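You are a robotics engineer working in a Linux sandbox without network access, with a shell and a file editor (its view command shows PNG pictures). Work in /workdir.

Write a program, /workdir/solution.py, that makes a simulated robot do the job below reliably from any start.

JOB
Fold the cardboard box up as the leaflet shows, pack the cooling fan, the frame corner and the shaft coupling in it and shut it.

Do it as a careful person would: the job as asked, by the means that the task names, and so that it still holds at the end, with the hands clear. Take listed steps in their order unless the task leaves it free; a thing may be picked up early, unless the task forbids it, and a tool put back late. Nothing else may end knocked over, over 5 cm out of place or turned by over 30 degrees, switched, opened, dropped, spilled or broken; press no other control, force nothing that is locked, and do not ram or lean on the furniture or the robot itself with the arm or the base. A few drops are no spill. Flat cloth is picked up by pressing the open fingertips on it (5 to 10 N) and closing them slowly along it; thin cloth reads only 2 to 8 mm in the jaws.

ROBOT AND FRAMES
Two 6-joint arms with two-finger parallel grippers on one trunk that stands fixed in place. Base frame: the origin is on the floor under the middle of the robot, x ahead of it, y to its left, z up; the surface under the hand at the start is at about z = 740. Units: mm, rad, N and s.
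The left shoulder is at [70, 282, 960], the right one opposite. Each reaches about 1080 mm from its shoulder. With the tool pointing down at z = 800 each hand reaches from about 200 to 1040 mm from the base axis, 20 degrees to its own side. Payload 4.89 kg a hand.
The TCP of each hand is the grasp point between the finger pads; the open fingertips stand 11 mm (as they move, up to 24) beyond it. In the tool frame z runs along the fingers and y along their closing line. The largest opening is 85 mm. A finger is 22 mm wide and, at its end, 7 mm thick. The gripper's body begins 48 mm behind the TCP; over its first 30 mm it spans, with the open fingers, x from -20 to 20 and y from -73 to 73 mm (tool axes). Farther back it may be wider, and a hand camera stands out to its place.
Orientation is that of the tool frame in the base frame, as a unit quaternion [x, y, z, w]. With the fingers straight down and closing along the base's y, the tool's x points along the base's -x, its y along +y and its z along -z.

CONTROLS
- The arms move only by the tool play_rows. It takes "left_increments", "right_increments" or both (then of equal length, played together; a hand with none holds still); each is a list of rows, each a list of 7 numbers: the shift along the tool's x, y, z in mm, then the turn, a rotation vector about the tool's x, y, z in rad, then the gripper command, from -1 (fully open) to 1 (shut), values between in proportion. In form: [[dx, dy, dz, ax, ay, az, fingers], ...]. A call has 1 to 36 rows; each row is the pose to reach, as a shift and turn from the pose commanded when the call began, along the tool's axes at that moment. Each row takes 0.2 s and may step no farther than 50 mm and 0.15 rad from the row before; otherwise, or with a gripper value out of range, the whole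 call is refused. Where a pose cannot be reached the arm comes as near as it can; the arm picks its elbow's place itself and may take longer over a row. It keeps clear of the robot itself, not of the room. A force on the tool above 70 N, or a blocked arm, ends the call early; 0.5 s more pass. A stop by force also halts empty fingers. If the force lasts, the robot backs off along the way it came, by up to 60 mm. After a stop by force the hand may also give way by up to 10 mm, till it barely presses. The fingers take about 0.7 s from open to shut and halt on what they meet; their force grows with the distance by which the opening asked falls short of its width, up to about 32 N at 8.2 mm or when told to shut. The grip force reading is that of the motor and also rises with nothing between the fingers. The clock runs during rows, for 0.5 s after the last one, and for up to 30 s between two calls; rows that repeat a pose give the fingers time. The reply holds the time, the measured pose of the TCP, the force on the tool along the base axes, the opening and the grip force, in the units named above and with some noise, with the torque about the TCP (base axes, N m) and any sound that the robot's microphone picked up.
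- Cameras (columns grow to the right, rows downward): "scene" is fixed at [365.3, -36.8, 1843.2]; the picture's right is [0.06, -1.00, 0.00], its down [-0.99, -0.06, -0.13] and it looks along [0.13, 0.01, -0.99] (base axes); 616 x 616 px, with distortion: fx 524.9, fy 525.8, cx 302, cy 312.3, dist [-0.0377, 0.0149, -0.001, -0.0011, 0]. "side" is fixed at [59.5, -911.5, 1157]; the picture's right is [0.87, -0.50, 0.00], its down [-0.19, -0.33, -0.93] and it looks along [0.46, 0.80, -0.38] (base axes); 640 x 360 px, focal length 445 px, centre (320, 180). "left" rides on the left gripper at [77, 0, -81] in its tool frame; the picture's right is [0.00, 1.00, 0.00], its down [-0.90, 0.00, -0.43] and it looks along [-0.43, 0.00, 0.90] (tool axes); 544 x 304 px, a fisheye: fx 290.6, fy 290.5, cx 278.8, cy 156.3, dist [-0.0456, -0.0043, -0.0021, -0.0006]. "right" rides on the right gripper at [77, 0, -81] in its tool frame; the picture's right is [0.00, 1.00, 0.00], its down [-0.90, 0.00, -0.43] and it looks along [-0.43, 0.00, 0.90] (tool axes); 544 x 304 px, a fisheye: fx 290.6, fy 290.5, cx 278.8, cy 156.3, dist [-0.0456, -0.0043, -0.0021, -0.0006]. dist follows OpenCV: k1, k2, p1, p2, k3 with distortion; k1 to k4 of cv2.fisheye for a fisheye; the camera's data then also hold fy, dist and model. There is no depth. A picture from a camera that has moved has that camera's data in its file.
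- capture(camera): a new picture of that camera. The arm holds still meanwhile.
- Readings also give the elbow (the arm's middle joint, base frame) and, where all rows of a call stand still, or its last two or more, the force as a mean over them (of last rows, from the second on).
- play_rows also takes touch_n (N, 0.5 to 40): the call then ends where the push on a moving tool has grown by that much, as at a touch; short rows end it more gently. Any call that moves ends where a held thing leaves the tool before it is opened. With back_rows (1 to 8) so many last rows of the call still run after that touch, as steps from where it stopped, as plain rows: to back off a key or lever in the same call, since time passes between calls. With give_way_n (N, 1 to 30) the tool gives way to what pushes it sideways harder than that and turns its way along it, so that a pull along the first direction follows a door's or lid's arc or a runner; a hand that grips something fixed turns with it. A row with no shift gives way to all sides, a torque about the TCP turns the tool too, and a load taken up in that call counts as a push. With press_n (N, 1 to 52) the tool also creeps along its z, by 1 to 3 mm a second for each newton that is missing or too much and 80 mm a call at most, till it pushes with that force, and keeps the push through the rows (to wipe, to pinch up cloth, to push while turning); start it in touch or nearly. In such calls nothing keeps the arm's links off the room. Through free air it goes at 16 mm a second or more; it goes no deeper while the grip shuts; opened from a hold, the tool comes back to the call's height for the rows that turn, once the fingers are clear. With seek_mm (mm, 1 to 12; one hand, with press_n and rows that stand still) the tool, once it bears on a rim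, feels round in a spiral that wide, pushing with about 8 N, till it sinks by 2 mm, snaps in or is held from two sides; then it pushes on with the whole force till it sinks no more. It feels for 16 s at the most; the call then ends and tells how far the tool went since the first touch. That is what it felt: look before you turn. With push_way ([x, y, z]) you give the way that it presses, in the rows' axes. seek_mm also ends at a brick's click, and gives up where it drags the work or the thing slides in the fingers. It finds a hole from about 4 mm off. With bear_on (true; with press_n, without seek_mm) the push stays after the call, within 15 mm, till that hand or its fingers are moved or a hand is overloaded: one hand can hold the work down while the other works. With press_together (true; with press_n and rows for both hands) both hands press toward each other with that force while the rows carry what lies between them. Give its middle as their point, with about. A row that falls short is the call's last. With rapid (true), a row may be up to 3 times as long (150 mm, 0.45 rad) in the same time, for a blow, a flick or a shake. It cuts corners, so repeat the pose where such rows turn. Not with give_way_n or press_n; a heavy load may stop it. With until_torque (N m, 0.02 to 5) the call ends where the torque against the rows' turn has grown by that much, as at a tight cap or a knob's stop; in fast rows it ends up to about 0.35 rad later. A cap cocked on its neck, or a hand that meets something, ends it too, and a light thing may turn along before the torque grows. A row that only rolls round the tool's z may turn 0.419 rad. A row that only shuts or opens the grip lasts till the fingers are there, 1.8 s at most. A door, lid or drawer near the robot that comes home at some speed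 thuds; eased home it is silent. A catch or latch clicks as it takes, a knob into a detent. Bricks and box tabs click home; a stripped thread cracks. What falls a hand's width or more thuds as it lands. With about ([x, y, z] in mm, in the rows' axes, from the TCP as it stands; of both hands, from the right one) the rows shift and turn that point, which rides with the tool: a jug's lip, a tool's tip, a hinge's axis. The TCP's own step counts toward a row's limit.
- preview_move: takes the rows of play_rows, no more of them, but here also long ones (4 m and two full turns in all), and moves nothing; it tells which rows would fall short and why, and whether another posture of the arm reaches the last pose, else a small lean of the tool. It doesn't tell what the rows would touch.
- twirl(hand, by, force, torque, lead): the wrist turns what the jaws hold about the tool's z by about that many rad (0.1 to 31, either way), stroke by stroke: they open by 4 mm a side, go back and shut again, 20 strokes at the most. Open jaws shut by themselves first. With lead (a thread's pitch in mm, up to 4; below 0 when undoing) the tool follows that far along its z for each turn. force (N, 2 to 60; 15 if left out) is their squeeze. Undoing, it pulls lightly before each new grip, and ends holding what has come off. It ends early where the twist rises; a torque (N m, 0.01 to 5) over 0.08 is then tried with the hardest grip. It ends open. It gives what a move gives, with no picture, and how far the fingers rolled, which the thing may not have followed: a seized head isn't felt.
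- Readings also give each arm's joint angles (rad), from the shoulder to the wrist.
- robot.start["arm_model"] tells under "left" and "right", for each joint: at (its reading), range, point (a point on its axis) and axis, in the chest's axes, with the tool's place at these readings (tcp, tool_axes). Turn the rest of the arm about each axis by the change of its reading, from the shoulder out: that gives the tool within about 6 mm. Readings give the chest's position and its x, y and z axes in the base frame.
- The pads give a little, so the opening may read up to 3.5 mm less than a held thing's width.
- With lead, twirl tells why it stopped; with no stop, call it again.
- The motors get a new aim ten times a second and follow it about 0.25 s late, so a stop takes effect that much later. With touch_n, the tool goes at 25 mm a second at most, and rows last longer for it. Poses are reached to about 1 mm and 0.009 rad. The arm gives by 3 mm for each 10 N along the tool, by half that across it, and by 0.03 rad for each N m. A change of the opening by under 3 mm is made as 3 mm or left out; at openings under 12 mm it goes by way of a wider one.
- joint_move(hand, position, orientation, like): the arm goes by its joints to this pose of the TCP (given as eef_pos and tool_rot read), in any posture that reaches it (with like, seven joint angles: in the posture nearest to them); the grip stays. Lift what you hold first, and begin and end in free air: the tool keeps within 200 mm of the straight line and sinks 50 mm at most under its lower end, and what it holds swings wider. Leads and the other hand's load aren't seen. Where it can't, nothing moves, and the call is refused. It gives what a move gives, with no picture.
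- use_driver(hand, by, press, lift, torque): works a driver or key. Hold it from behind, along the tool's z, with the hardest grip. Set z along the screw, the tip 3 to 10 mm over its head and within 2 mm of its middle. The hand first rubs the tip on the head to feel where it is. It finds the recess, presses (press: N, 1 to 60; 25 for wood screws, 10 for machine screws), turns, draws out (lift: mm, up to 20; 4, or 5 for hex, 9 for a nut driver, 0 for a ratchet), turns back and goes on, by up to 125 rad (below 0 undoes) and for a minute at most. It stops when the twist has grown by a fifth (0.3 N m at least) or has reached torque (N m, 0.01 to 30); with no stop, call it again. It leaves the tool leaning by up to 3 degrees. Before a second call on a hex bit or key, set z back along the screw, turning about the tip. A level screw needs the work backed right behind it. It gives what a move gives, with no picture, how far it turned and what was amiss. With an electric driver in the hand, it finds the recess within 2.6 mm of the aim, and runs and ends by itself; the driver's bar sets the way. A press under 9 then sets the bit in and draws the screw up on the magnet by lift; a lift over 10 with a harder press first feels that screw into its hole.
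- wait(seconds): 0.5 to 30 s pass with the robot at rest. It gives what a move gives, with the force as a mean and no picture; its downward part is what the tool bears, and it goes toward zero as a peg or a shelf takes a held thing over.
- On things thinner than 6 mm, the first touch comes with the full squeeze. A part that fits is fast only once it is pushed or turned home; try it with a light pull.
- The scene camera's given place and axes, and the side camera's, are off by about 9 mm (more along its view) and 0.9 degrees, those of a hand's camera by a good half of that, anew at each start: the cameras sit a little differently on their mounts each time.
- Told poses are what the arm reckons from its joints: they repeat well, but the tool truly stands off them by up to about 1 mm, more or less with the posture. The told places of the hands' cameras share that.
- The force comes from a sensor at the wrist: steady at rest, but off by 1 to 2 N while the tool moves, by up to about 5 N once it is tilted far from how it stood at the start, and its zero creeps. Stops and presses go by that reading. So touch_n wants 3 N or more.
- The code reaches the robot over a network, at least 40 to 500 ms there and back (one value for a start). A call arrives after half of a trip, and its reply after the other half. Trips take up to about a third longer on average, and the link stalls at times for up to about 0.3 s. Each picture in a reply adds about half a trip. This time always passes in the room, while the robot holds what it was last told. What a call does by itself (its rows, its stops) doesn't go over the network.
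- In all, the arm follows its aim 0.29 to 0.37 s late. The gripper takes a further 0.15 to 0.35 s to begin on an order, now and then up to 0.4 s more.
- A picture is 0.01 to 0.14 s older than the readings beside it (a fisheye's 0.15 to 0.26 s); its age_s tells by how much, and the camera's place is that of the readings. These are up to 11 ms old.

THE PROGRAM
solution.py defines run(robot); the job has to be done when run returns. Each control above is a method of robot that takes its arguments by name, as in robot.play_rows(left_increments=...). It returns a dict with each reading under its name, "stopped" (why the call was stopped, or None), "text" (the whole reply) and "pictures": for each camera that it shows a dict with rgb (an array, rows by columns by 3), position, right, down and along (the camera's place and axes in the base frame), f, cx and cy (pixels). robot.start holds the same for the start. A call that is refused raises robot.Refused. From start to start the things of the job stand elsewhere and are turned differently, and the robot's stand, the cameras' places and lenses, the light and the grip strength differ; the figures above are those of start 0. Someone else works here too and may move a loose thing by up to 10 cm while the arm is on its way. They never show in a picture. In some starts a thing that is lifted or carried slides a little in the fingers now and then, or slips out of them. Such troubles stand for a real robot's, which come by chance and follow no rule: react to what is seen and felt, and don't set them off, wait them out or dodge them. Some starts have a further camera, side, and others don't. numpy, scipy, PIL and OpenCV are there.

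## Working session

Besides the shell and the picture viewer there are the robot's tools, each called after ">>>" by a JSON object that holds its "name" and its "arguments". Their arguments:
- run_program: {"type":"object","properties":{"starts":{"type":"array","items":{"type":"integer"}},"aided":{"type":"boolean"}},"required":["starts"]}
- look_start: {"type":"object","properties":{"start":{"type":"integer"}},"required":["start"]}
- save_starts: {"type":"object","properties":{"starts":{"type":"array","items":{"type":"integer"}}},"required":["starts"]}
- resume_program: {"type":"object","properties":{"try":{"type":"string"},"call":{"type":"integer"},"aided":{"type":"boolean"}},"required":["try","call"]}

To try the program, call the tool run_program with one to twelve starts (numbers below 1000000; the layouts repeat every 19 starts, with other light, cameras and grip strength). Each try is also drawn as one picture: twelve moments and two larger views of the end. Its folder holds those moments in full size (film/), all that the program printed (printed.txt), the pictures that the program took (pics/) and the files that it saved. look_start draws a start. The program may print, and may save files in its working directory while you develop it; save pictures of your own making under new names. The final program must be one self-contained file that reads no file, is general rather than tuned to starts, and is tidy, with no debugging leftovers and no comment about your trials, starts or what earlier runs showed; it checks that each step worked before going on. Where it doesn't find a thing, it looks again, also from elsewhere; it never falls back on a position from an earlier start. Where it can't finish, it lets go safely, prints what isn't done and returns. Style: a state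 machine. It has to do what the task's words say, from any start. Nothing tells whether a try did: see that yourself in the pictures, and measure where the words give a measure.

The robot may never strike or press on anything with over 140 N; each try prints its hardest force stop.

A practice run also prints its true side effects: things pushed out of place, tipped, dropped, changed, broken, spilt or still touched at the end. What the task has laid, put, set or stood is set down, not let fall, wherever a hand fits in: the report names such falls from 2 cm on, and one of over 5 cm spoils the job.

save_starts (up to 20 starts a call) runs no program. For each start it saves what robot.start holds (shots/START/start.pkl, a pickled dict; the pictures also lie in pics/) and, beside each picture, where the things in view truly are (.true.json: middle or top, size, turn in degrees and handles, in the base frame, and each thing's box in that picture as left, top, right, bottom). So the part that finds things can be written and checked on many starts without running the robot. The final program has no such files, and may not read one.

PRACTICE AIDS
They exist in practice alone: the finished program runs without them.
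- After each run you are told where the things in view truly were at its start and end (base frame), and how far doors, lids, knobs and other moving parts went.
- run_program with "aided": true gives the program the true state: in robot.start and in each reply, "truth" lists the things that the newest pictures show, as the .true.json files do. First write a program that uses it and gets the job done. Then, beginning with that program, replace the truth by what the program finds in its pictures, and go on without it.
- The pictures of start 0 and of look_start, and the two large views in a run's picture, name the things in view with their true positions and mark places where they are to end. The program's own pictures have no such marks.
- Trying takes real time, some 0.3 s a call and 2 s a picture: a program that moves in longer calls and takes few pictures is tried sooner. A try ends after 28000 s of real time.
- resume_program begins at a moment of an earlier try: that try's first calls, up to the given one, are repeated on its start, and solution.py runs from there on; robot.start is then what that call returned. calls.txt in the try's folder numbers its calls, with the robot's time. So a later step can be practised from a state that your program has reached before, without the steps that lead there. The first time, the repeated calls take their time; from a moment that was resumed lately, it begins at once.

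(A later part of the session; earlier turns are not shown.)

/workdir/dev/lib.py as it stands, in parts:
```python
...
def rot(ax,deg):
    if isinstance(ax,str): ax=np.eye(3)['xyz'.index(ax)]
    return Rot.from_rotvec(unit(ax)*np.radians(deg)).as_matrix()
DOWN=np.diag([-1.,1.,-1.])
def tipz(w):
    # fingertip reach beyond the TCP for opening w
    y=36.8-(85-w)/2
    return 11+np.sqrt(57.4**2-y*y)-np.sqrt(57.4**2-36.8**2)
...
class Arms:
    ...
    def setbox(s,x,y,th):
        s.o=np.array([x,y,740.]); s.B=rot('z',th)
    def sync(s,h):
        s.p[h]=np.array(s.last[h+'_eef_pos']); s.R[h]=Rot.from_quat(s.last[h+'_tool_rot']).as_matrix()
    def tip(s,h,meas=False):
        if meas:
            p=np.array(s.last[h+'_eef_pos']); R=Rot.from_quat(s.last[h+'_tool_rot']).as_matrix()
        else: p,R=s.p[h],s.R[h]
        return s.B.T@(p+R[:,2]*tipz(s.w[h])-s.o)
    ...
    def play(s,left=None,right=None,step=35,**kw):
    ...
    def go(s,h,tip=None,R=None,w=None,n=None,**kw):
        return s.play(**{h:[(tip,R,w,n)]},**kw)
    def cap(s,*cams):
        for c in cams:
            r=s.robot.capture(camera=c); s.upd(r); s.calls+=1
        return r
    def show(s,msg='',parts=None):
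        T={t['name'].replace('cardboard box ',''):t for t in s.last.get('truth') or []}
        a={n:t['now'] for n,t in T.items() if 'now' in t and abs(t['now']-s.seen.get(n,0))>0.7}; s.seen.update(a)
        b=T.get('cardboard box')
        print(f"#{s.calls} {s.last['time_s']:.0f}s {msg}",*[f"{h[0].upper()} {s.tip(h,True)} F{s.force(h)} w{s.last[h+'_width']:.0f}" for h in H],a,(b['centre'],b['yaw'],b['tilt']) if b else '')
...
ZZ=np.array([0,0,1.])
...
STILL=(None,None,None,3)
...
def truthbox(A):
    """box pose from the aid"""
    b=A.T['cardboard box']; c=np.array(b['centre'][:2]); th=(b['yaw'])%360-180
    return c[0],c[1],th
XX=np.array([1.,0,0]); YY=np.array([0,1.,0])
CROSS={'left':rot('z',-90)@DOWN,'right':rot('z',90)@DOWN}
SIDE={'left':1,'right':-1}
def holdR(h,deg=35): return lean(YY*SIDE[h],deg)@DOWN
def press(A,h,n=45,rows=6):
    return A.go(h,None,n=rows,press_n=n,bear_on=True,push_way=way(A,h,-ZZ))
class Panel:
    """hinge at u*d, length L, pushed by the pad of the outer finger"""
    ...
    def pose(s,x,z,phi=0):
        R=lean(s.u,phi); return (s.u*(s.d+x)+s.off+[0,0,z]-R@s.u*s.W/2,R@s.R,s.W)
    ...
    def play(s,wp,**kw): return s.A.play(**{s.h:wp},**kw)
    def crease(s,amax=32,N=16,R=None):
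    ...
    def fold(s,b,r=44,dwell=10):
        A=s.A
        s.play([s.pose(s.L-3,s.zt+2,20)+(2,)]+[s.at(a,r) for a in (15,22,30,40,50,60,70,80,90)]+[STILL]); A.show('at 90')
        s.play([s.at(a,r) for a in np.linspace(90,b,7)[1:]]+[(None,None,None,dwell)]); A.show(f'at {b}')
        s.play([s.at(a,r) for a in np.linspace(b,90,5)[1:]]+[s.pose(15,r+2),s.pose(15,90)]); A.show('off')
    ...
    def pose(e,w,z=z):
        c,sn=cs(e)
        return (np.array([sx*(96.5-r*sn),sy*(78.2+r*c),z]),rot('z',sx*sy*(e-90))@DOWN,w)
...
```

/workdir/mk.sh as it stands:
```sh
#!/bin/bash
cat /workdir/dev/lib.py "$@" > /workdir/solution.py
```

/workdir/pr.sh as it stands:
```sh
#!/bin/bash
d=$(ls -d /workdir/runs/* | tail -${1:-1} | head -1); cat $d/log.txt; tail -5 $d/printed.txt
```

>>> {"name": "resume_program", "arguments": {"try": "012_start5", "call": 42, "aided": true}}

```text
start 5: the program ran to its end; ended at 193 s after 24 calls; force stops 0; side effects: spares is still touched; spares inner is still touched; picture: runs/013_start5/film.png
truly, at the start (base frame, mm): cardboard box middle [472.0, -186.0, 741.0], turned 174.0 degrees; cooling fan middle [669.0, 101.0, 758.0], turned -134.0 degrees; cardboard box inside top [472.0, -188.0, 743.0], turned 174.0 degrees; frame corner middle [613.0, 166.0, 762.0], turned -148.0 degrees; shaft coupling middle [558.0, 231.0, 763.0], turned -140.0 degrees; cardboard box left back ear middle [584.0, -307.0, 741.0], turned to 0.0 degrees (shut 90.0, open 0.0); cardboard box leaflet middle [812.0, -261.0, 873.0], turned -103.0 degrees; cardboard box left side middle [596.0, -200.0, 741.0], turned to 0.0 degrees (shut 90.0, open 0.0); cardboard box left lid wing middle [561.0, -414.0, 741.0], turned to 0.0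 degrees (shut 90.0, open 0.0); cardboard box back wall middle [460.0, -294.0, 741.0], turned to -0.0 degrees (shut 90.0, open 0.0); spares board middle [613.0, 166.0, 744.0], turned -140.0 degrees; cardboard box lid middle [449.0, -398.0, 741.0], turned to 0.0 degrees (shut 90.0, open 0.0); cardboard box left front ear middle [608.0, -93.0, 741.0], turned to -0.0 degrees (shut 90.0, open 0.0); cardboard box lid flap middle [437.0, -497.0, 741.0], turned to 0.0 degrees (shut 90.0, open 0.0); cardboard box front wall middle [485.0, -77.0, 741.0], turned to -0.0 degrees (shut 90.0, open 0.0); cardboard box right back ear middle [337.0, -279.0, 741.0], turned to 0.0 degrees (shut 90.0, open 0.0)
truly, at the end (base frame, mm): cardboard box middle [471.0, -187.0, 741.0], turned 174.0 degrees; cooling fan middle [669.0, 101.0, 758.0], turned -134.0 degrees; cardboard box inside top [471.0, -189.0, 743.0], turned 174.0 degrees; frame corner middle [613.0, 166.0, 762.0], turned -148.0 degrees; shaft coupling middle [558.0, 231.0, 763.0], turned -140.0 degrees; cardboard box inner wall middle [477.0, -124.0, 773.0], turned to 69.1 degrees (shut 90.0, open 0.0); cardboard box front wall middle [479.0, -105.0, 769.0], turned to 88.2 degrees (shut 90.0, open 0.0); cardboard box wall top middle [479.0, -108.0, 797.0], turned to 84.4 degrees (shut 90.0, open 0.0); cardboard box back wall middle [461.0, -296.0, 742.0], turned to 0.3 degrees (shut 90.0, open 0.0); cardboard box right front ear middle [412.0, -102.0, 769.0], turned to 89.5 degrees (shut 90.0, open 0.0); cardboard box left back ear middle [531.0, -274.0, 769.0], turned to 85.6 degrees (shut 90.0, open 0.0); cardboard box right back ear middle [396.0, -260.0, 769.0], turned to 85.9 degrees (shut 90.0, open 0.0); cardboard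 box left side middle [568.0, -197.0, 769.0], turned to 89.4 degrees (shut 90.0, open 0.0); cardboard box right side middle [375.0, -178.0, 769.0], turned to 89.4 degrees (shut 90.0, open 0.0); cardboard box lid middle [450.0, -399.0, 742.0], turned to -0.3 degrees (shut 90.0, open 0.0); cardboard box left lid wing middle [563.0, -414.0, 742.0], turned to -0.0 degrees (shut 90.0, open 0.0)
truly, parts that move: cardboard box left back ear turns from 90 (shut) to 0 (open) degrees: 0 at the start, -69.2 to 156.6 on the way, 85.6 at the end; cardboard box left side turns from 90 (shut) to 0 (open) degrees: 0 at the start, 0 to 158.3 on the way, 89.4 at the end; cardboard box left lid wing turns from 90 (shut) to 0 (open) degrees: 0 at the start, 0 to 0 on the way, -0 at the end; cardboard box back wall turns from 90 (shut) to 0 (open) degrees: -0 at the start, -0 to 0.4 on the way, 0.3 at the end; cardboard box lid turns from 90 (shut) to 0 (open) degrees: 0 at the start, -0.4 to 0 on the way, -0.3 at the end; cardboard box left front ear turns from 90 (shut) to 0 (open) degrees: -0 at the start, -69.2 to 156.1 on the way, 89.5 at the end; cardboard box lid flap turns from 90 (shut) to 0 (open) degrees: 0 at the start, 0 to 0 on the way, 0 at the end; cardboard box front wall turns from 90 (shut) to 0 (open) degrees: -0 at the start, -0 to 90.7 on the way, 88.2 at the end
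```

```bash
cd /workdir; ./pr.sh 1; ./mont.py -1 _ 3 640
```

```text
#1 145s held L [ -0.6 198.8  93.1] F[ 0.3 -0.4  0.5] w30 R [  0.5 -45.7   4.1] F[-7.6  2.4 40.2] w0 {'left back ear': 85.6, 'right back ear': 86.0, 'left side': 86.2, 'right side': 86.1, 'right front ear': 86.7, 'left front ear': 85.1} ([470.0, -186.0, 741.0], 174.0, 0)
   >> stopped in row 5 (left hand): touch
#4 152s pre L [  0.5 179.4   2.9] F[ 0.3 13.3  0.5] w32 R [  0.9 -46.1   4.1] F[-7.3  1.4 39.9] w0 {} ([471.0, -186.0, 741.0], 174.0, 0)
#5 154s lifted edge 58.6 L [  0.6 163.2  43.8] F[1.  8.7 3.3] w31 R [  1.3 -46.6   3.8] F[-6.3  0.1 39.4] w0 {'inner wall': 17.7, 'wall top': 25.4, 'front wall': 1.2} ([471.0, -187.0, 741.0], 174.0, 0)
#6 157s back L [ -0.1 187.1   8.7] F[1.4 0.2 0.5] w30 R [  1.3 -46.6   3.8] F[-6.5 -0.2 40. ] w0 {'inner wall': 3.3, 'wall top': 7.9, 'front wall': -0.0} ([471.0, -187.0, 741.0], 174.0, 0)
#7 160s chain 1 L [ -0.1 166.3  40.7] F[0.9 2.8 0.2] w30 R [  1.4 -46.7   3.8] F[-6.3  0.1 40. ] w0 {'inner wall': 10.4, 'wall top': 18.3, 'front wall': 8.7} ([471.0, -187.0, 741.0], 174.0, 0)
#8 163s chain up L [-0.4 63.7 99.4] F[0.5 1.7 0.4] w30 R [  1.5 -46.7   3.8] F[-5.7  0.6 39.8] w0 {'front wall': 79.5, 'left side': 85.4, 'right front ear': 88.2, 'left front ear': 88.2} ([471.0, -187.0, 741.0], 174.0, 0)
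#9 165s chain over L [-0.1 22.6 71. ] F[1.3 2.4 3.7] w30 R [  1.6 -46.7   3.8] F[-5.7  0.6 39.8] w0 {'inner wall': 17.5, 'wall top': 56.3, 'front wall': 90.7, 'right front ear': 93.9, 'left front ear': 94.2} ([471.0, -187.0, 741.0], 174.0, 0)
#10 168s released L [ -0.5 101.6 125.9] F[ 0.3 -0.3  0.1] w30 R [  1.7 -46.7   3.8] F[-5.7  0.1 39.8] w0 {'inner wall': 5.9, 'wall top': 26.9, 'front wall': 46.6, 'left front ear': 85.1, 'right front ear': 86.7} ([471.0, -187.0, 741.0], 174.0, 0)
#14 174s peg 1 L [-0.5 92.2 68.9] F[2.2 1.3 1.7] w60 R [  1.8 -46.8   3.8] F[-5.1  0.5 39.7] w0 {'wall top': 38.4, 'inner wall': 8.6, 'front wall': 89.0, 'right front ear': 89.6, 'left front ear': 90.1} ([471.0, -187.0, 741.0], 174.0, 0)
#15 176s peg 2 L [ 0.1 75.4 56.6] F[1.3 1.5 5. ] w61 R [  1.8 -46.8   3.8] F[-5.   0.  39.6] w0 {'wall top': 58.4, 'inner wall': 14.2, 'front wall': 90.7, 'left front ear': 95.3, 'right front ear': 94.9} ([471.0, -187.0, 741.0], 174.0, 0)
#16 178s peg 3 L [-0.1 64.  55.2] F[1.4 7.7 2.1] w36 R [  1.9 -46.8   3.8] F[-5.1 -0.5 39.7] w0 {'wall top': 73.2, 'right front ear': 97.8, 'left front ear': 97.7, 'left side': 86.4} ([471.0, -187.0, 741.0], 174.0, 0)
#17 181s peg 4 L [ 0.4 65.1 21.9] F[1.3 6.8 6.7] w34 R [  1.9 -46.9   3.8] F[-4.7 -0.5 39.1] w0 {'inner wall': 59.4, 'wall top': 85.4, 'left front ear': 92.7, 'right front ear': 92.7, 'left side': 88.9, 'right side': 88.9} ([471.0, -187.0, 741.0], 174.0, 0)
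#20 185s peg 5 L [ 0.3 71.5 19.3] F[-0.4 -1.8  6.9] w22 R [  1.9 -46.9   4. ] F[-4.5 -0.3 39.1] w0 {'inner wall': 68.0, 'wall top': 93.5, 'front wall': 88.9, 'left front ear': 89.5, 'right front ear': 89.5} ([471.0, -187.0, 741.0], 174.0, 0)
#21 188s peg 6 L [ 0.1 72.5 19.9] F[ 1.6 -0.1 11.1] w20 R [  1.9 -46.9   4. ] F[-4.5 -0.4 39.1] w0 {'wall top': 88.5, 'inner wall': 75.1} ([471.0, -187.0, 741.0], 174.0, 0)
#22 191s open L [ 0.1 73.1 16. ] F[-0.5 -1.3  2.3] w41 R [  2.  -46.9   4. ] F[-4.5  0.1 39.4] w0 {'inner wall': 69.1, 'front wall': 88.2, 'wall top': 84.4} ([471.0, -187.0, 741.0], 174.0, 0)
/workdir/runs/013_start5 8
```

View /workdir/tmp/a.png

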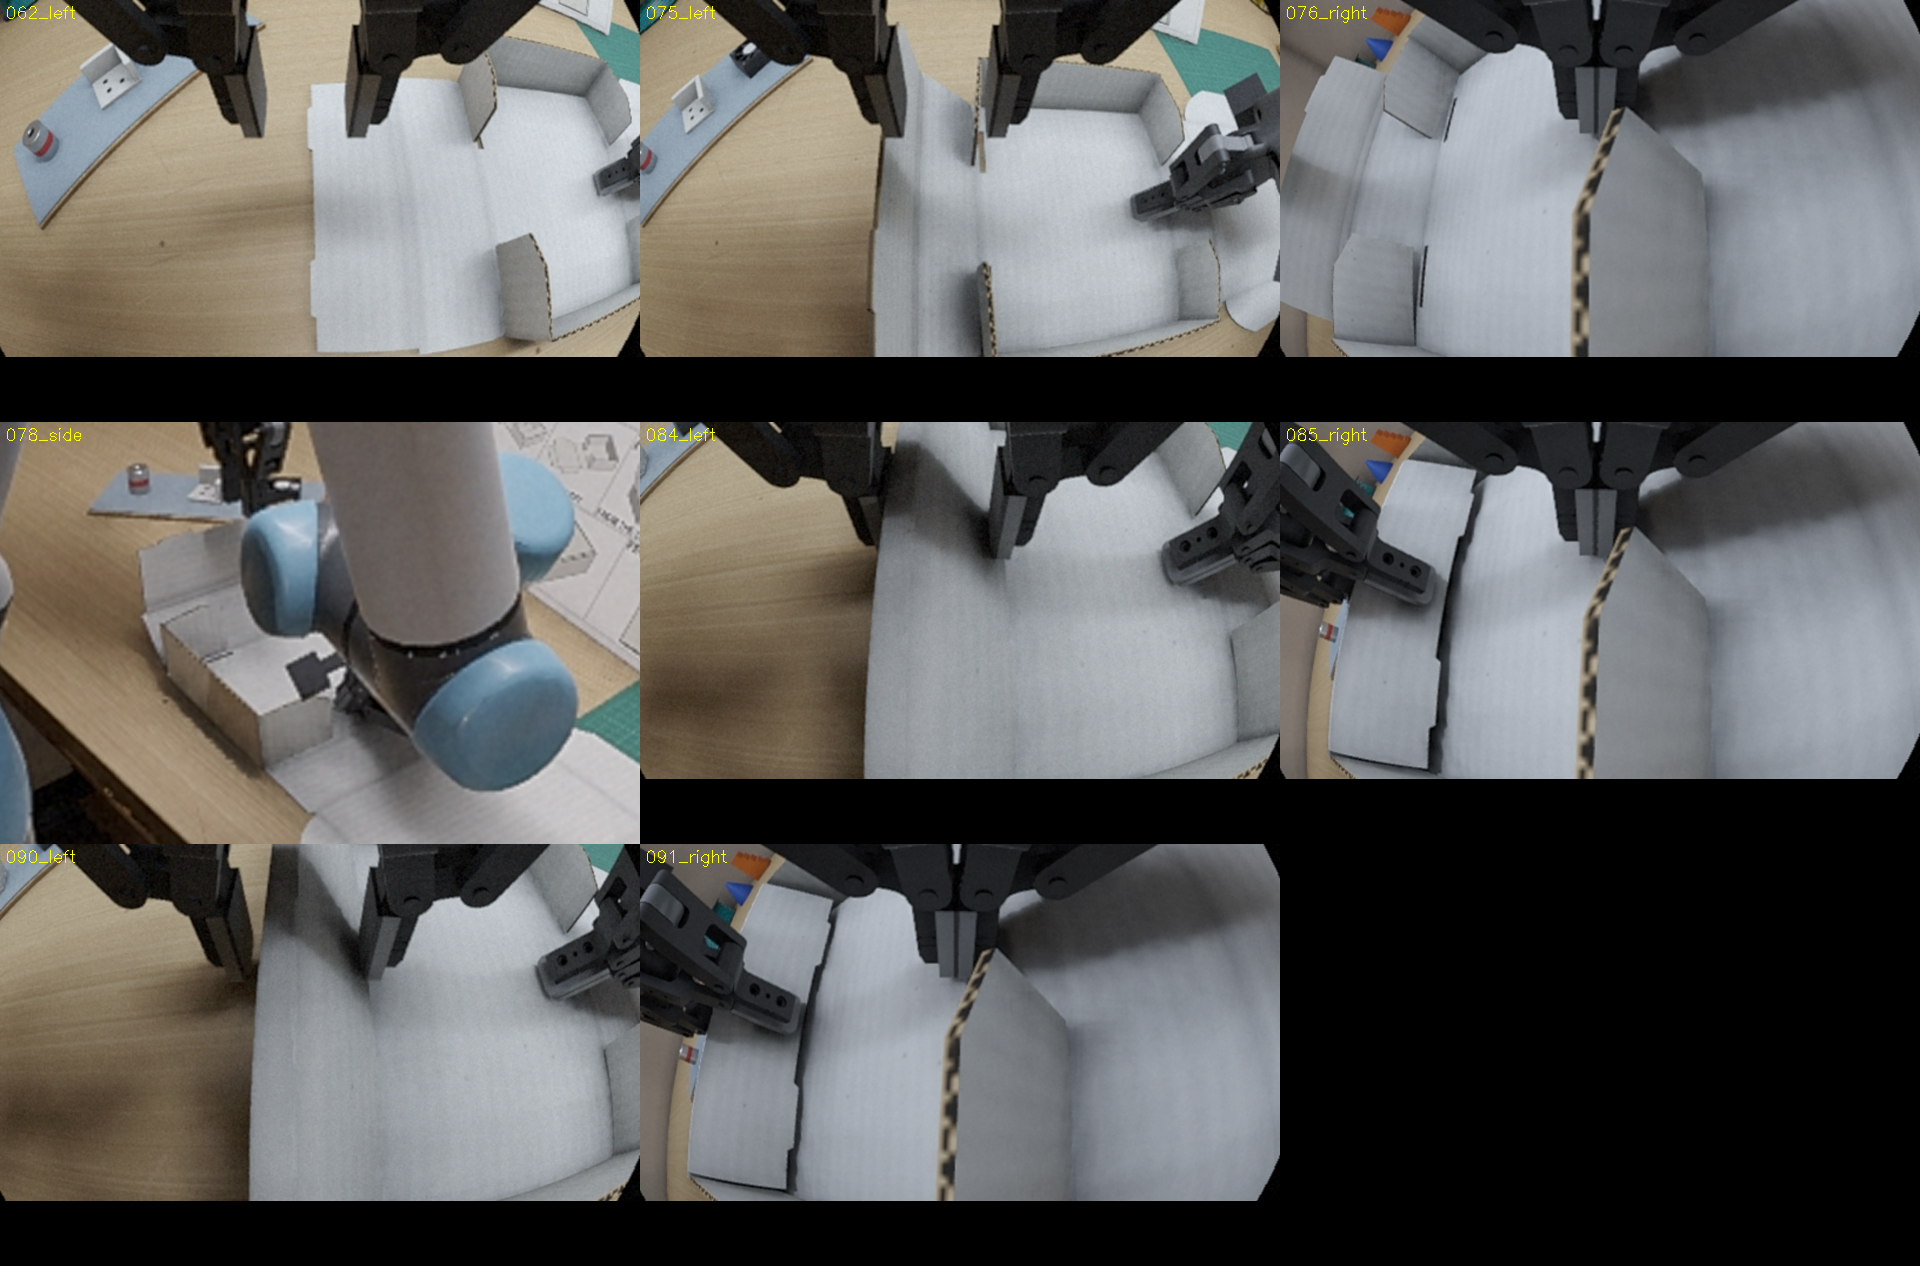

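```bash
cd /workdir; tail -12 runs/013_start5/calls.txt; cat > dev/e4.py <<'E'
def run(robot):
    A=Arms(robot); A.setbox(470.8,-186.8,-6.3); h='left'
    A.w[h]=32; A.w['right']=0; A.p[h]=A.o+A.B@np.array([0,68,18.])+ZZ*tipz(32); A.R[h]=A.B@DOWN
    A.show('start')
    A.play(**{h:[([0,66,6],DOWN,34,3),STILL]}); A.show('low')
    A.play(**{h:[([0,71,7],DOWN,0,1),([0,78,13],DOWN,0,7),STILL]}); A.show('pinch')
    A.cap('right')
    A.play(**{h:[([0,78.2,13],DOWN,30,3),STILL]}); A.show('open')
    A.play(**{h:[([0,78.2,90],DOWN,30,3),STILL]}); A.show('up')
    A.cap('left','right')
E
./mk.sh dev/e4.py
```

```text
55 169.7 s capture
56 173.5 s play_rows
57 175.6 s play_rows
58 178.1 s play_rows
59 181.2 s play_rows
60 181.8 s capture
61 182.4 s capture
62 184.9 s play_rows
63 187.5 s play_rows
64 191.1 s play_rows
65 191.6 s capture
66 192.3 s capture
```

>>> {"name": "resume_program", "arguments": {"try": "013_start5", "call": 59, "aided": true}}

```text
start 5: the program ran to its end; ended at 195 s after 7 calls; force stops 0; side effects: spares is still touched; picture: runs/014_start5/film.png
truly, at the start (base frame, mm): cardboard box middle [472.0, -186.0, 741.0], turned 174.0 degrees; cooling fan middle [669.0, 101.0, 758.0], turned -134.0 degrees; cardboard box inside top [472.0, -188.0, 743.0], turned 174.0 degrees; frame corner middle [613.0, 166.0, 762.0], turned -148.0 degrees; shaft coupling middle [558.0, 231.0, 763.0], turned -140.0 degrees; cardboard box left back ear middle [584.0, -307.0, 741.0], turned to 0.0 degrees (shut 90.0, open 0.0); cardboard box leaflet middle [812.0, -261.0, 873.0], turned -103.0 degrees; cardboard box left side middle [596.0, -200.0, 741.0], turned to 0.0 degrees (shut 90.0, open 0.0); cardboard box left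 lid wing middle [561.0, -414.0, 741.0], turned to 0.0 degrees (shut 90.0, open 0.0); cardboard box back wall middle [460.0, -294.0, 741.0], turned to -0.0 degrees (shut 90.0, open 0.0); spares board middle [613.0, 166.0, 744.0], turned -140.0 degrees; cardboard box lid middle [449.0, -398.0, 741.0], turned to 0.0 degrees (shut 90.0, open 0.0); cardboard box left front ear middle [608.0, -93.0, 741.0], turned to -0.0 degrees (shut 90.0, open 0.0); cardboard box lid flap middle [437.0, -497.0, 741.0], turned to 0.0 degrees (shut 90.0, open 0.0); cardboard box front wall middle [485.0, -77.0, 741.0], turned to -0.0 degrees (shut 90.0, open 0.0); cardboard box right back ear middle [337.0, -279.0, 741.0], turned to 0.0 degrees (shut 90.0, open 0.0)
truly, at the end (base frame, mm): cardboard box middle [471.0, -188.0, 741.0], turned 174.0 degrees; cooling fan middle [669.0, 101.0, 758.0], turned -134.0 degrees; cardboard box inside top [471.0, -189.0, 743.0], turned 174.0 degrees; frame corner middle [613.0, 166.0, 762.0], turned -148.0 degrees; shaft coupling middle [558.0, 231.0, 763.0], turned -140.0 degrees; cardboard box back wall middle [461.0, -296.0, 741.0], turned to 0.3 degrees (shut 90.0, open 0.0); cardboard box wall top middle [479.0, -109.0, 798.0], turned to 72.6 degrees (shut 90.0, open 0.0); cardboard box left back ear middle [531.0, -274.0, 770.0], turned to 85.6 degrees (shut 90.0, open 0.0); cardboard box right back ear middle [396.0, -261.0, 770.0], turned to 85.9 degrees (shut 90.0, open 0.0); cardboard box inner wall middle [478.0, -113.0, 771.0], turned to 106.4 degrees (shut 90.0, open 0.0); cardboard box front wall middle [479.0, -106.0, 769.0], turned to 89.8 degrees (shut 90.0, open 0.0); cardboard box right front ear middle [411.0, -103.0, 770.0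], turned to 89.6 degrees (shut 90.0, open 0.0); cardboard box left side middle [568.0, -197.0, 769.0], turned to 88.4 degrees (shut 90.0, open 0.0); cardboard box right side middle [374.0, -178.0, 769.0], turned to 88.4 degrees (shut 90.0, open 0.0); cardboard box lid middle [451.0, -400.0, 742.0], turned to -0.3 degrees (shut 90.0, open 0.0); cardboard box left lid wing middle [563.0, -414.0, 742.0], turned to -0.0 degrees (shut 90.0, open 0.0)
truly, parts that move: cardboard box left back ear turns from 90 (shut) to 0 (open) degrees: 0 at the start, 0 to 85.6 on the way, 85.6 at the end; cardboard box left side turns from 90 (shut) to 0 (open) degrees: 0 at the start, 0 to 89.2 on the way, 88.4 at the end; cardboard box left lid wing turns from 90 (shut) to 0 (open) degrees: 0 at the start, 0 to 0 on the way, -0 at the end; cardboard box back wall turns from 90 (shut) to 0 (open) degrees: -0 at the start, -0 to 0.3 on the way, 0.3 at the end; cardboard box lid turns from 90 (shut) to 0 (open) degrees: 0 at the start, -0.3 to 0 on the way, -0.3 at the end; cardboard box left front ear turns from 90 (shut) to 0 (open) degrees: -0 at the start, -0 to 97.7 on the way, 89.6 at the end; cardboard box lid flap turns from 90 (shut) to 0 (open) degrees: 0 at the start, 0 to 0 on the way, 0 at the end; cardboard box front wall turns from 90 (shut) to 0 (open) degrees: -0 at the start, -0 to 90.7 on the way, 89.8 at the end
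```

```bash
cd /workdir; ./pr.sh 1; ./mont.py -1 _ 3 640
```

```text
#0 181s start L [-0.3 65.7 22. ] F[1.3 6.8 6.7] w34 R [  1.2 -46.4   3.7] F[-4.7 -0.5 39.1] w0 {'inner wall': 59.4, 'wall top': 85.4, 'front wall': 90.5, 'left front ear': 92.7, 'left back ear': 85.6, 'right front ear': 92.7, 'right back ear': 85.9, 'left side': 88.9, 'right side': 88.9} ([471.0, -187.0, 741.0], 174.0, 0)
#1 184s low L [ 0.4 65.2 11.1] F[-0.6 12.3 10.1] w34 R [  1.2 -46.5   3.7] F[-4.5 -0.9 38.7] w0 {'inner wall': 61.6, 'wall top': 89.2} ([471.0, -187.0, 741.0], 174.0, 0)
#2 187s pinch L [ 0.1 77.5 11.6] F[ 3.2  9.5 -3.3] w10 R [  1.4 -46.7   3.7] F[-5.1 -2.  39.5] w0 {'inner wall': 109.5, 'wall top': 70.6, 'left front ear': 89.8, 'right front ear': 89.8} ([471.0, -187.0, 741.0], 174.0, 0)
#4 192s open L [-0.6 74.6 14.5] F[ 0.  -0.1  0.1] w30 R [  1.4 -46.8   3.7] F[-4.6 -1.6 39.2] w0 {'inner wall': 106.7, 'front wall': 89.8, 'wall top': 72.2} ([471.0, -188.0, 741.0], 174.0, 0)
#5 194s up L [-1.1 74.9 91.2] F[0.2 0.1 0.4] w30 R [  1.4 -46.8   3.7] F[-4.5 -1.4 39.3] w0 {} ([471.0, -188.0, 741.0], 174.0, 0)
/workdir/runs/014_start5 3
```

View /workdir/tmp/a.png

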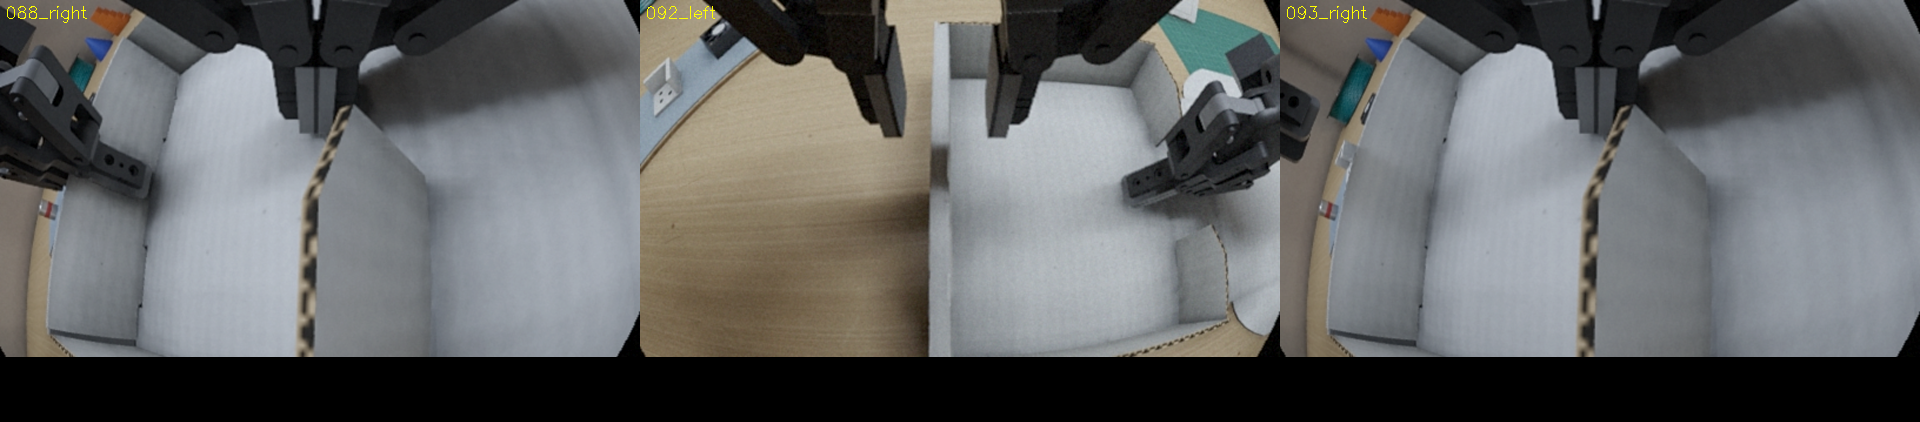

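```bash
cd /workdir; cat >> dev/lib.py <<'E'
def swap(A,holder,point,R,worker,wps,n=45):
    """worker leaves its hold and goes along wps, holder comes to press at point"""
    point=np.array(point,float); t=A.tip(worker)
    A.play(**{worker:[(t+ZZ*25,None,None,2),(np.array([t[0],t[1]+20*SIDE[worker],100]),None,None,2)]+wps+[(None,None,None,2)],
      holder:[(np.r_[A.tip(holder)[:2],100],None,None,2),(np.r_[point[:2],100]+YY*40*SIDE[holder],R,0,8),(point+ZZ*30,R,0,3),(point+ZZ*10,R,0,2),(None,None,None,2)]},step=45)
    A.sync(worker); A.sync(holder)
    press(A,holder,n); A.show('held')
E
cat > dev/e4.py <<'E'
def run(robot):
    A=Arms(robot); A.setbox(470.8,-186.8,-6.3); h='left'
    A.w[h]=32; A.w['right']=0; A.p[h]=A.o+A.B@np.array([0,68,18.])+ZZ*tipz(32); A.R[h]=A.B@DOWN
    A.play(**{h:[([0,66,6],DOWN,34,3),([0,71,7],DOWN,0,1),([0,78,13],DOWN,0,7),STILL]}); A.show('pinch')
    A.play(**{h:[([0,78,6],DOWN,0,4),STILL]}); A.show('down')
    A.play(**{h:[([0,78.2,8],DOWN,30,3),STILL]}); A.show('open')
    A.play(**{h:[([0,78.2,100],DOWN,30,3),STILL]}); A.show('up'); A.sync(h)
    A.cap('left')
    A.setbox(*truthbox(A))
    near=Panel(A,'left','',-XX,92,42,-YY*230,CROSS['left'])
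    far=Panel(A,'right','',XX,92,42,-YY*230,CROSS['right'])
    flap=Panel(A,'right','',-YY,289.8,46,XX*35,DOWN)
    A.play(right=[([0,-50,30],None,0,2),([0,-70,100],None,0,2),([30,-270,60],None,0),([30,-270,22],None,0,2),STILL],left=[STILL,STILL,([-120,-100,110],CROSS['left'],30),near.pose(50,90,8)],step=45); A.sync('right')
    A.go('right',[30,-270,9],n=2); press(A,'right'); A.cap('left'); A.show('held')
    near.crease(amax=36); near.fold(176,r=33)
    swap(A,'left',[-8,-170,3],holdR('left',42),'right',[([80,-290,100],holdR('right',15)@rot('z',-45),30),far.pose(50,90,8)])
    A.cap('right'); A.setbox(*truthbox(A))
    far.crease(amax=36); far.fold(176,r=33)
    A.play(right=[([50,-300,90],DOWN,30),flap.pose(54,90,8)])
    A.cap('right')
    flap.crease(amax=35); flap.fold(176,r=37)
    A.cap('right','left','side','scene'); A.show('end')
E
./mk.sh dev/e4.py
```

```text
(no output)
```

>>> {"name": "resume_program", "arguments": {"try": "013_start5", "call": 59, "aided": true}}

```text
start 5: the program ran to its end; ended at 282 s after 42 calls; force stops 0; side effects: spares lid is still touched; picture: runs/015_start5/film.png
truly, at the start (base frame, mm): cardboard box middle [472.0, -186.0, 741.0], turned 174.0 degrees; cooling fan middle [669.0, 101.0, 758.0], turned -134.0 degrees; cardboard box inside top [472.0, -188.0, 743.0], turned 174.0 degrees; frame corner middle [613.0, 166.0, 762.0], turned -148.0 degrees; shaft coupling middle [558.0, 231.0, 763.0], turned -140.0 degrees; cardboard box left back ear middle [584.0, -307.0, 741.0], turned to 0.0 degrees (shut 90.0, open 0.0); cardboard box leaflet middle [812.0, -261.0, 873.0], turned -103.0 degrees; cardboard box left side middle [596.0, -200.0, 741.0], turned to 0.0 degrees (shut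 90.0, open 0.0); cardboard box left lid wing middle [561.0, -414.0, 741.0], turned to 0.0 degrees (shut 90.0, open 0.0); cardboard box back wall middle [460.0, -294.0, 741.0], turned to -0.0 degrees (shut 90.0, open 0.0); spares board middle [613.0, 166.0, 744.0], turned -140.0 degrees; cardboard box lid middle [449.0, -398.0, 741.0], turned to 0.0 degrees (shut 90.0, open 0.0); cardboard box left front ear middle [608.0, -93.0, 741.0], turned to -0.0 degrees (shut 90.0, open 0.0); cardboard box lid flap middle [437.0, -497.0, 741.0], turned to 0.0 degrees (shut 90.0, open 0.0); cardboard box front wall middle [485.0, -77.0, 741.0], turned to -0.0 degrees (shut 90.0, open 0.0); cardboard box right back ear middle [337.0, -279.0, 741.0], turned to 0.0 degrees (shut 90.0, open 0.0)
truly, at the end (base frame, mm): cardboard box middle [471.0, -189.0, 742.0], turned 175.0 degrees; cooling fan middle [669.0, 101.0, 758.0], turned -134.0 degrees; cardboard box inside top [471.0, -191.0, 743.0], turned 175.0 degrees; frame corner middle [613.0, 166.0, 762.0], turned -148.0 degrees; shaft coupling middle [558.0, 231.0, 763.0], turned -140.0 degrees; cardboard box back wall middle [461.0, -298.0, 741.0], turned to -0.2 degrees (shut 90.0, open 0.0); cardboard box lid middle [451.0, -401.0, 741.0], turned to 0.2 degrees (shut 90.0, open 0.0); cardboard box right back ear middle [396.0, -262.0, 770.0], turned to 85.9 degrees (shut 90.0, open 0.0); cardboard box lid flap middle [444.0, -474.0, 764.0], turned to 96.8 degrees (shut 90.0, open 0.0); cardboard box left back ear middle [531.0, -275.0, 770.0], turned to 85.5 degrees (shut 90.0, open 0.0); cardboard box right lid wing middle [338.0, -394.0, 742.0], turned to 0.6 degrees (shut 90.0, open 0.0); cardboard box left lid wing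 middle [563.0, -415.0, 744.0], turned to 7.0 degrees (shut 90.0, open 0.0); cardboard box right side middle [375.0, -180.0, 769.0], turned to 88.5 degrees (shut 90.0, open 0.0); cardboard box left side middle [568.0, -198.0, 769.0], turned to 88.5 degrees (shut 90.0, open 0.0); cardboard box inner wall middle [478.0, -114.0, 771.0], turned to 106.1 degrees (shut 90.0, open 0.0); cardboard box wall top middle [479.0, -111.0, 798.0], turned to 72.8 degrees (shut 90.0, open 0.0)
truly, parts that move: cardboard box left back ear turns from 90 (shut) to 0 (open) degrees: 0 at the start, 0 to 85.6 on the way, 85.5 at the end; cardboard box left side turns from 90 (shut) to 0 (open) degrees: 0 at the start, 0 to 88.9 on the way, 88.5 at the end; cardboard box left lid wing turns from 90 (shut) to 0 (open) degrees: 0 at the start, 0 to 32.3 on the way, 7 at the end; cardboard box back wall turns from 90 (shut) to 0 (open) degrees: -0 at the start, -0.2 to 0.3 on the way, -0.2 at the end; cardboard box lid turns from 90 (shut) to 0 (open) degrees: 0 at the start, -0.3 to 0.2 on the way, 0.2 at the end; cardboard box left front ear turns from 90 (shut) to 0 (open) degrees: -0 at the start, -0 to 92.7 on the way, 89.6 at the end; cardboard box lid flap turns from 90 (shut) to 0 (open) degrees: 0 at the start, 0 to 172 on the way, 96.8 at the end; cardboard box front wall turns from 90 (shut) to 0 (open) degrees: -0 at the start, -0 to 90.5 on the way, 89.8 at the end
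```

```bash
cd /workdir; ./pr.sh 1; CTR=[450,-330,740] ./mont.py -1 _ 3 640
```

```text
#1 186s pinch L [-0.3 77.7 11.9] F[ 3.8  9.4 -5.1] w10 R [  1.4 -46.7   3.7] F[-4.7 -2.1 39.7] w0 {'inner wall': 109.1, 'front wall': 90.0, 'wall top': 71.0, 'left front ear': 89.6, 'right front ear': 89.6, 'left back ear': 85.6, 'right back ear': 85.9, 'left side': 88.4, 'right side': 88.4} ([471.0, -187.0, 741.0], 174.0, 0)
#2 188s down L [-0.2 77.4 11.9] F[-1.2 14.2 11.8] w10 R [  1.4 -46.9   3.6] F[-4.1 -2.6 38.6] w0 {} ([471.0, -188.0, 741.0], 174.0, 0)
#3 193s open L [-0.9 74.3  8.6] F[0.3 0.1 0.8] w30 R [  1.5 -46.9   3.7] F[-4.3 -1.9 39. ] w0 {'inner wall': 106.6, 'wall top': 72.4} ([471.0, -188.0, 741.0], 174.0, 0)
#4 195s up L [ -0.7  75.1 100.6] F[ 0.9 -0.2  0. ] w30 R [  1.5 -46.9   3.7] F[-4.2 -1.9 39. ] w0 {} ([471.0, -188.0, 741.0], 174.0, 0)
   >> left hand out of reach, approached as far as the arm can: row 22 (row 22: the arm would meet the other arm; short by 31.0 mm and 0.035 rad)
   >> right hand out of reach, approached as far as the arm can: row 1 (row 1: the arm would meet the robot's body; short by 0.0 mm and 0.0 rad)
#9 205s held L [-126.8 -198.8   97.5] F[ 0.6 -0.2 -0.2] w30 R [  29.8 -269.1   11.9] F[-1.1  0.4  0.7] w0 {} ([471.0, -188.0, 741.0], 174.0, 0)
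   >> the right upper arm leant on something, up to 6 N | stopped in row 1 (right hand): the arm was blocked (upper arm on the other arm); the commanded pose is now the measured one
   >> the right upper arm leant on something, up to 6 N | stopped in row 4 (right hand): the arm was blocked (hand on something outside); the commanded pose is now the measured one
   >> left hand out of reach, approached as far as the arm can: row 1 (row 1: the arm would meet the robot's body; short by 25.0 mm and 0.035 rad) | the right upper arm leant on something, up to 5 N | stopped in row 1 (right hand): the arm was blocked (upper arm on the other arm); the commanded pose is now the measured one
#12 209s pre L [-127.  -198.7   94.3] F[ 0.5 -0.2  0.3] w30 R [  30.  -269.     3.9] F[-4.4  4.1 24.2] w0 {} ([471.0, -188.0, 742.0], 174.0, 0)
   >> left hand out of reach, approached as far as the arm can: row 1 (row 1: the arm would meet the other arm; short by 32.0 mm and 0.035 rad) | the right upper arm leant on something, up to 5 N
#13 211s lifted edge 55.2 L [-127.  -198.7   94.3] F[ 0.6 -0.   0.4] w30 R [  30.1 -269.1    3.9] F[-4.3  4.1 24.3] w0 {} ([471.0, -188.0, 742.0], 174.0, 0)
   >> left hand out of reach, approached as far as the arm can: row 1 (row 1: the arm would meet the other arm; short by 34.0 mm and 0.035 rad) | the right upper arm leant on something, up to 5 N
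#14 212s back L [-127.  -198.7   94.3] F[ 0.6 -0.3  0.4] w30 R [  30.1 -269.1    3.9] F[-4.3  4.  24.5] w0 {} ([471.0, -188.0, 742.0], 174.0, 0)
   >> left hand out of reach, approached as far as the arm can: row 1 (row 1: the arm would meet the other arm; short by 16.0 mm and 0.122 rad) | the right upper arm leant on something, up to 5 N
#15 213s at 90 L [-127.  -198.7   94.3] F[0.4 0.  0.3] w30 R [  30.1 -269.1    3.9] F[-4.2  3.9 24.4] w0 {} ([471.0, -188.0, 742.0], 174.0, 0)
   >> the right upper arm leant on something, up to 5 N
#16 218s at 176 L [ -44.3 -229.4    5.9] F[0.4 0.  0.1] w30 R [  30.2 -269.2    3.9] F[-4.   3.6 24.8] w0 {} ([471.0, -188.0, 742.0], 174.0, 0)
#17 221s off L [ -92.3 -229.4   89.8] F[ 0.3  0.  -0.2] w30 R [  30.3 -269.2    3.9] F[-3.9  3.8 24.6] w0 {} ([471.0, -188.0, 742.0], 174.0, 0)
#19 229s held L [  -7.7 -170.1    5.7] F[-6.2  6.2 43.5] w0 R [ 126.7 -229.4   77.1] F[-0.8  0.2  0.2] w30 {} ([471.0, -189.0, 742.0], 174.0, 0)
   >> stopped in row 5 (right hand): touch
#23 237s pre L [  -7.7 -169.4    5.7] F[-6.6  5.9 45.7] w0 R [ 122.6 -230.4    4.6] F[16.   0.6  0.8] w33 {'left lid wing': 3.2} ([471.0, -189.0, 742.0], 174.0, 0)
#24 239s lifted edge 50.8 L [  -7.7 -169.4    5.7] F[-6.   5.5 45.4] w0 R [ 115.4 -230.4   26.9] F[12.1 -0.9  3. ] w32 {'left lid wing': 32.3} ([471.0, -189.0, 742.0], 174.0, 0)
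#25 242s back L [  -7.7 -169.4    5.7] F[-5.5  5.1 45. ] w0 R [ 123.1 -229.8    8.4] F[1.  0.2 6.1] w30 {'left lid wing': 0.1} ([471.0, -189.0, 742.0], 174.0, 0)
#26 245s at 90 L [  -7.6 -169.5    5.7] F[-5.7  5.1 45.3] w0 R [  73.4 -230.    33.4] F[-0.5  0.1  0.2] w30 {'left lid wing': 6.9} ([471.0, -189.0, 742.0], 174.0, 0)
#27 250s at 176 L [  -7.5 -169.6    5.7] F[-5.3  5.  45.1] w0 R [  38.2 -230.1    4.9] F[-0.5  0.3  0.3] w30 {} ([471.0, -189.0, 742.0], 174.0, 0)
#28 252s off L [  -7.5 -169.6    5.7] F[-5.3  4.8 44.9] w0 R [  87.8 -229.7   88.6] F[-0.7 -0.1 -0.2] w30 {} ([471.0, -189.0, 742.0], 174.0, 0)
   >> stopped in row 5 (right hand): touch
#33 263s pre L [  -7.  -169.5    5.4] F[-4.4  5.8 45.5] w0 R [  35.2 -318.8    3.3] F[ -2.9 -14.9   0. ] w32 {'lid flap': 1.0} ([471.0, -189.0, 742.0], 174.0, 0)
#34 266s lifted edge 49.2 L [  -6.9 -169.4    5.4] F[-4.   5.7 45.2] w0 R [  35.3 -311.    27.5] F[ -1.4 -12.1   3.7] w32 {'lid flap': 32.1} ([471.0, -189.0, 742.0], 175.0, 0)
#35 268s back L [  -6.8 -169.5    5.4] F[-4.1  5.9 45. ] w0 R [  35.1 -324.2    7.3] F[-1.1  0.7  0.5] w30 {'lid flap': 11.1} ([471.0, -189.0, 742.0], 175.0, 0)
#36 272s at 90 L [  -6.8 -169.6    5.5] F[-3.8  5.4 45.2] w0 R [  35.2 -273.1   38.7] F[-0.7 -2.8 -1.3] w30 {'lid flap': 92.8} ([471.0, -189.0, 742.0], 175.0, 0)
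#37 277s at 176 L [  -6.8 -169.5    5.7] F[-3.6  4.8 44.8] w0 R [  34.8 -233.8    8. ] F[-0.7 -1.6  4.9] w30 {'lid flap': 172.0} ([471.0, -189.0, 742.0], 175.0, 0)
#38 279s off L [  -6.7 -169.5    5.7] F[-3.4  4.8 44.8] w0 R [  34.2 -286.2   89.5] F[-0.6  0.4 -0.4] w30 {'lid flap': 96.8} ([471.0, -189.0, 742.0], 175.0, 0)
#42 279s end L [  -6.7 -169.5    5.7] F[-3.4  4.8 44.8] w0 R [  34.2 -286.2   89.5] F[-0.6  0.4 -0.4] w30 {} ([471.0, -189.0, 742.0], 175.0, 0)
/workdir/runs/015_start5 8
```

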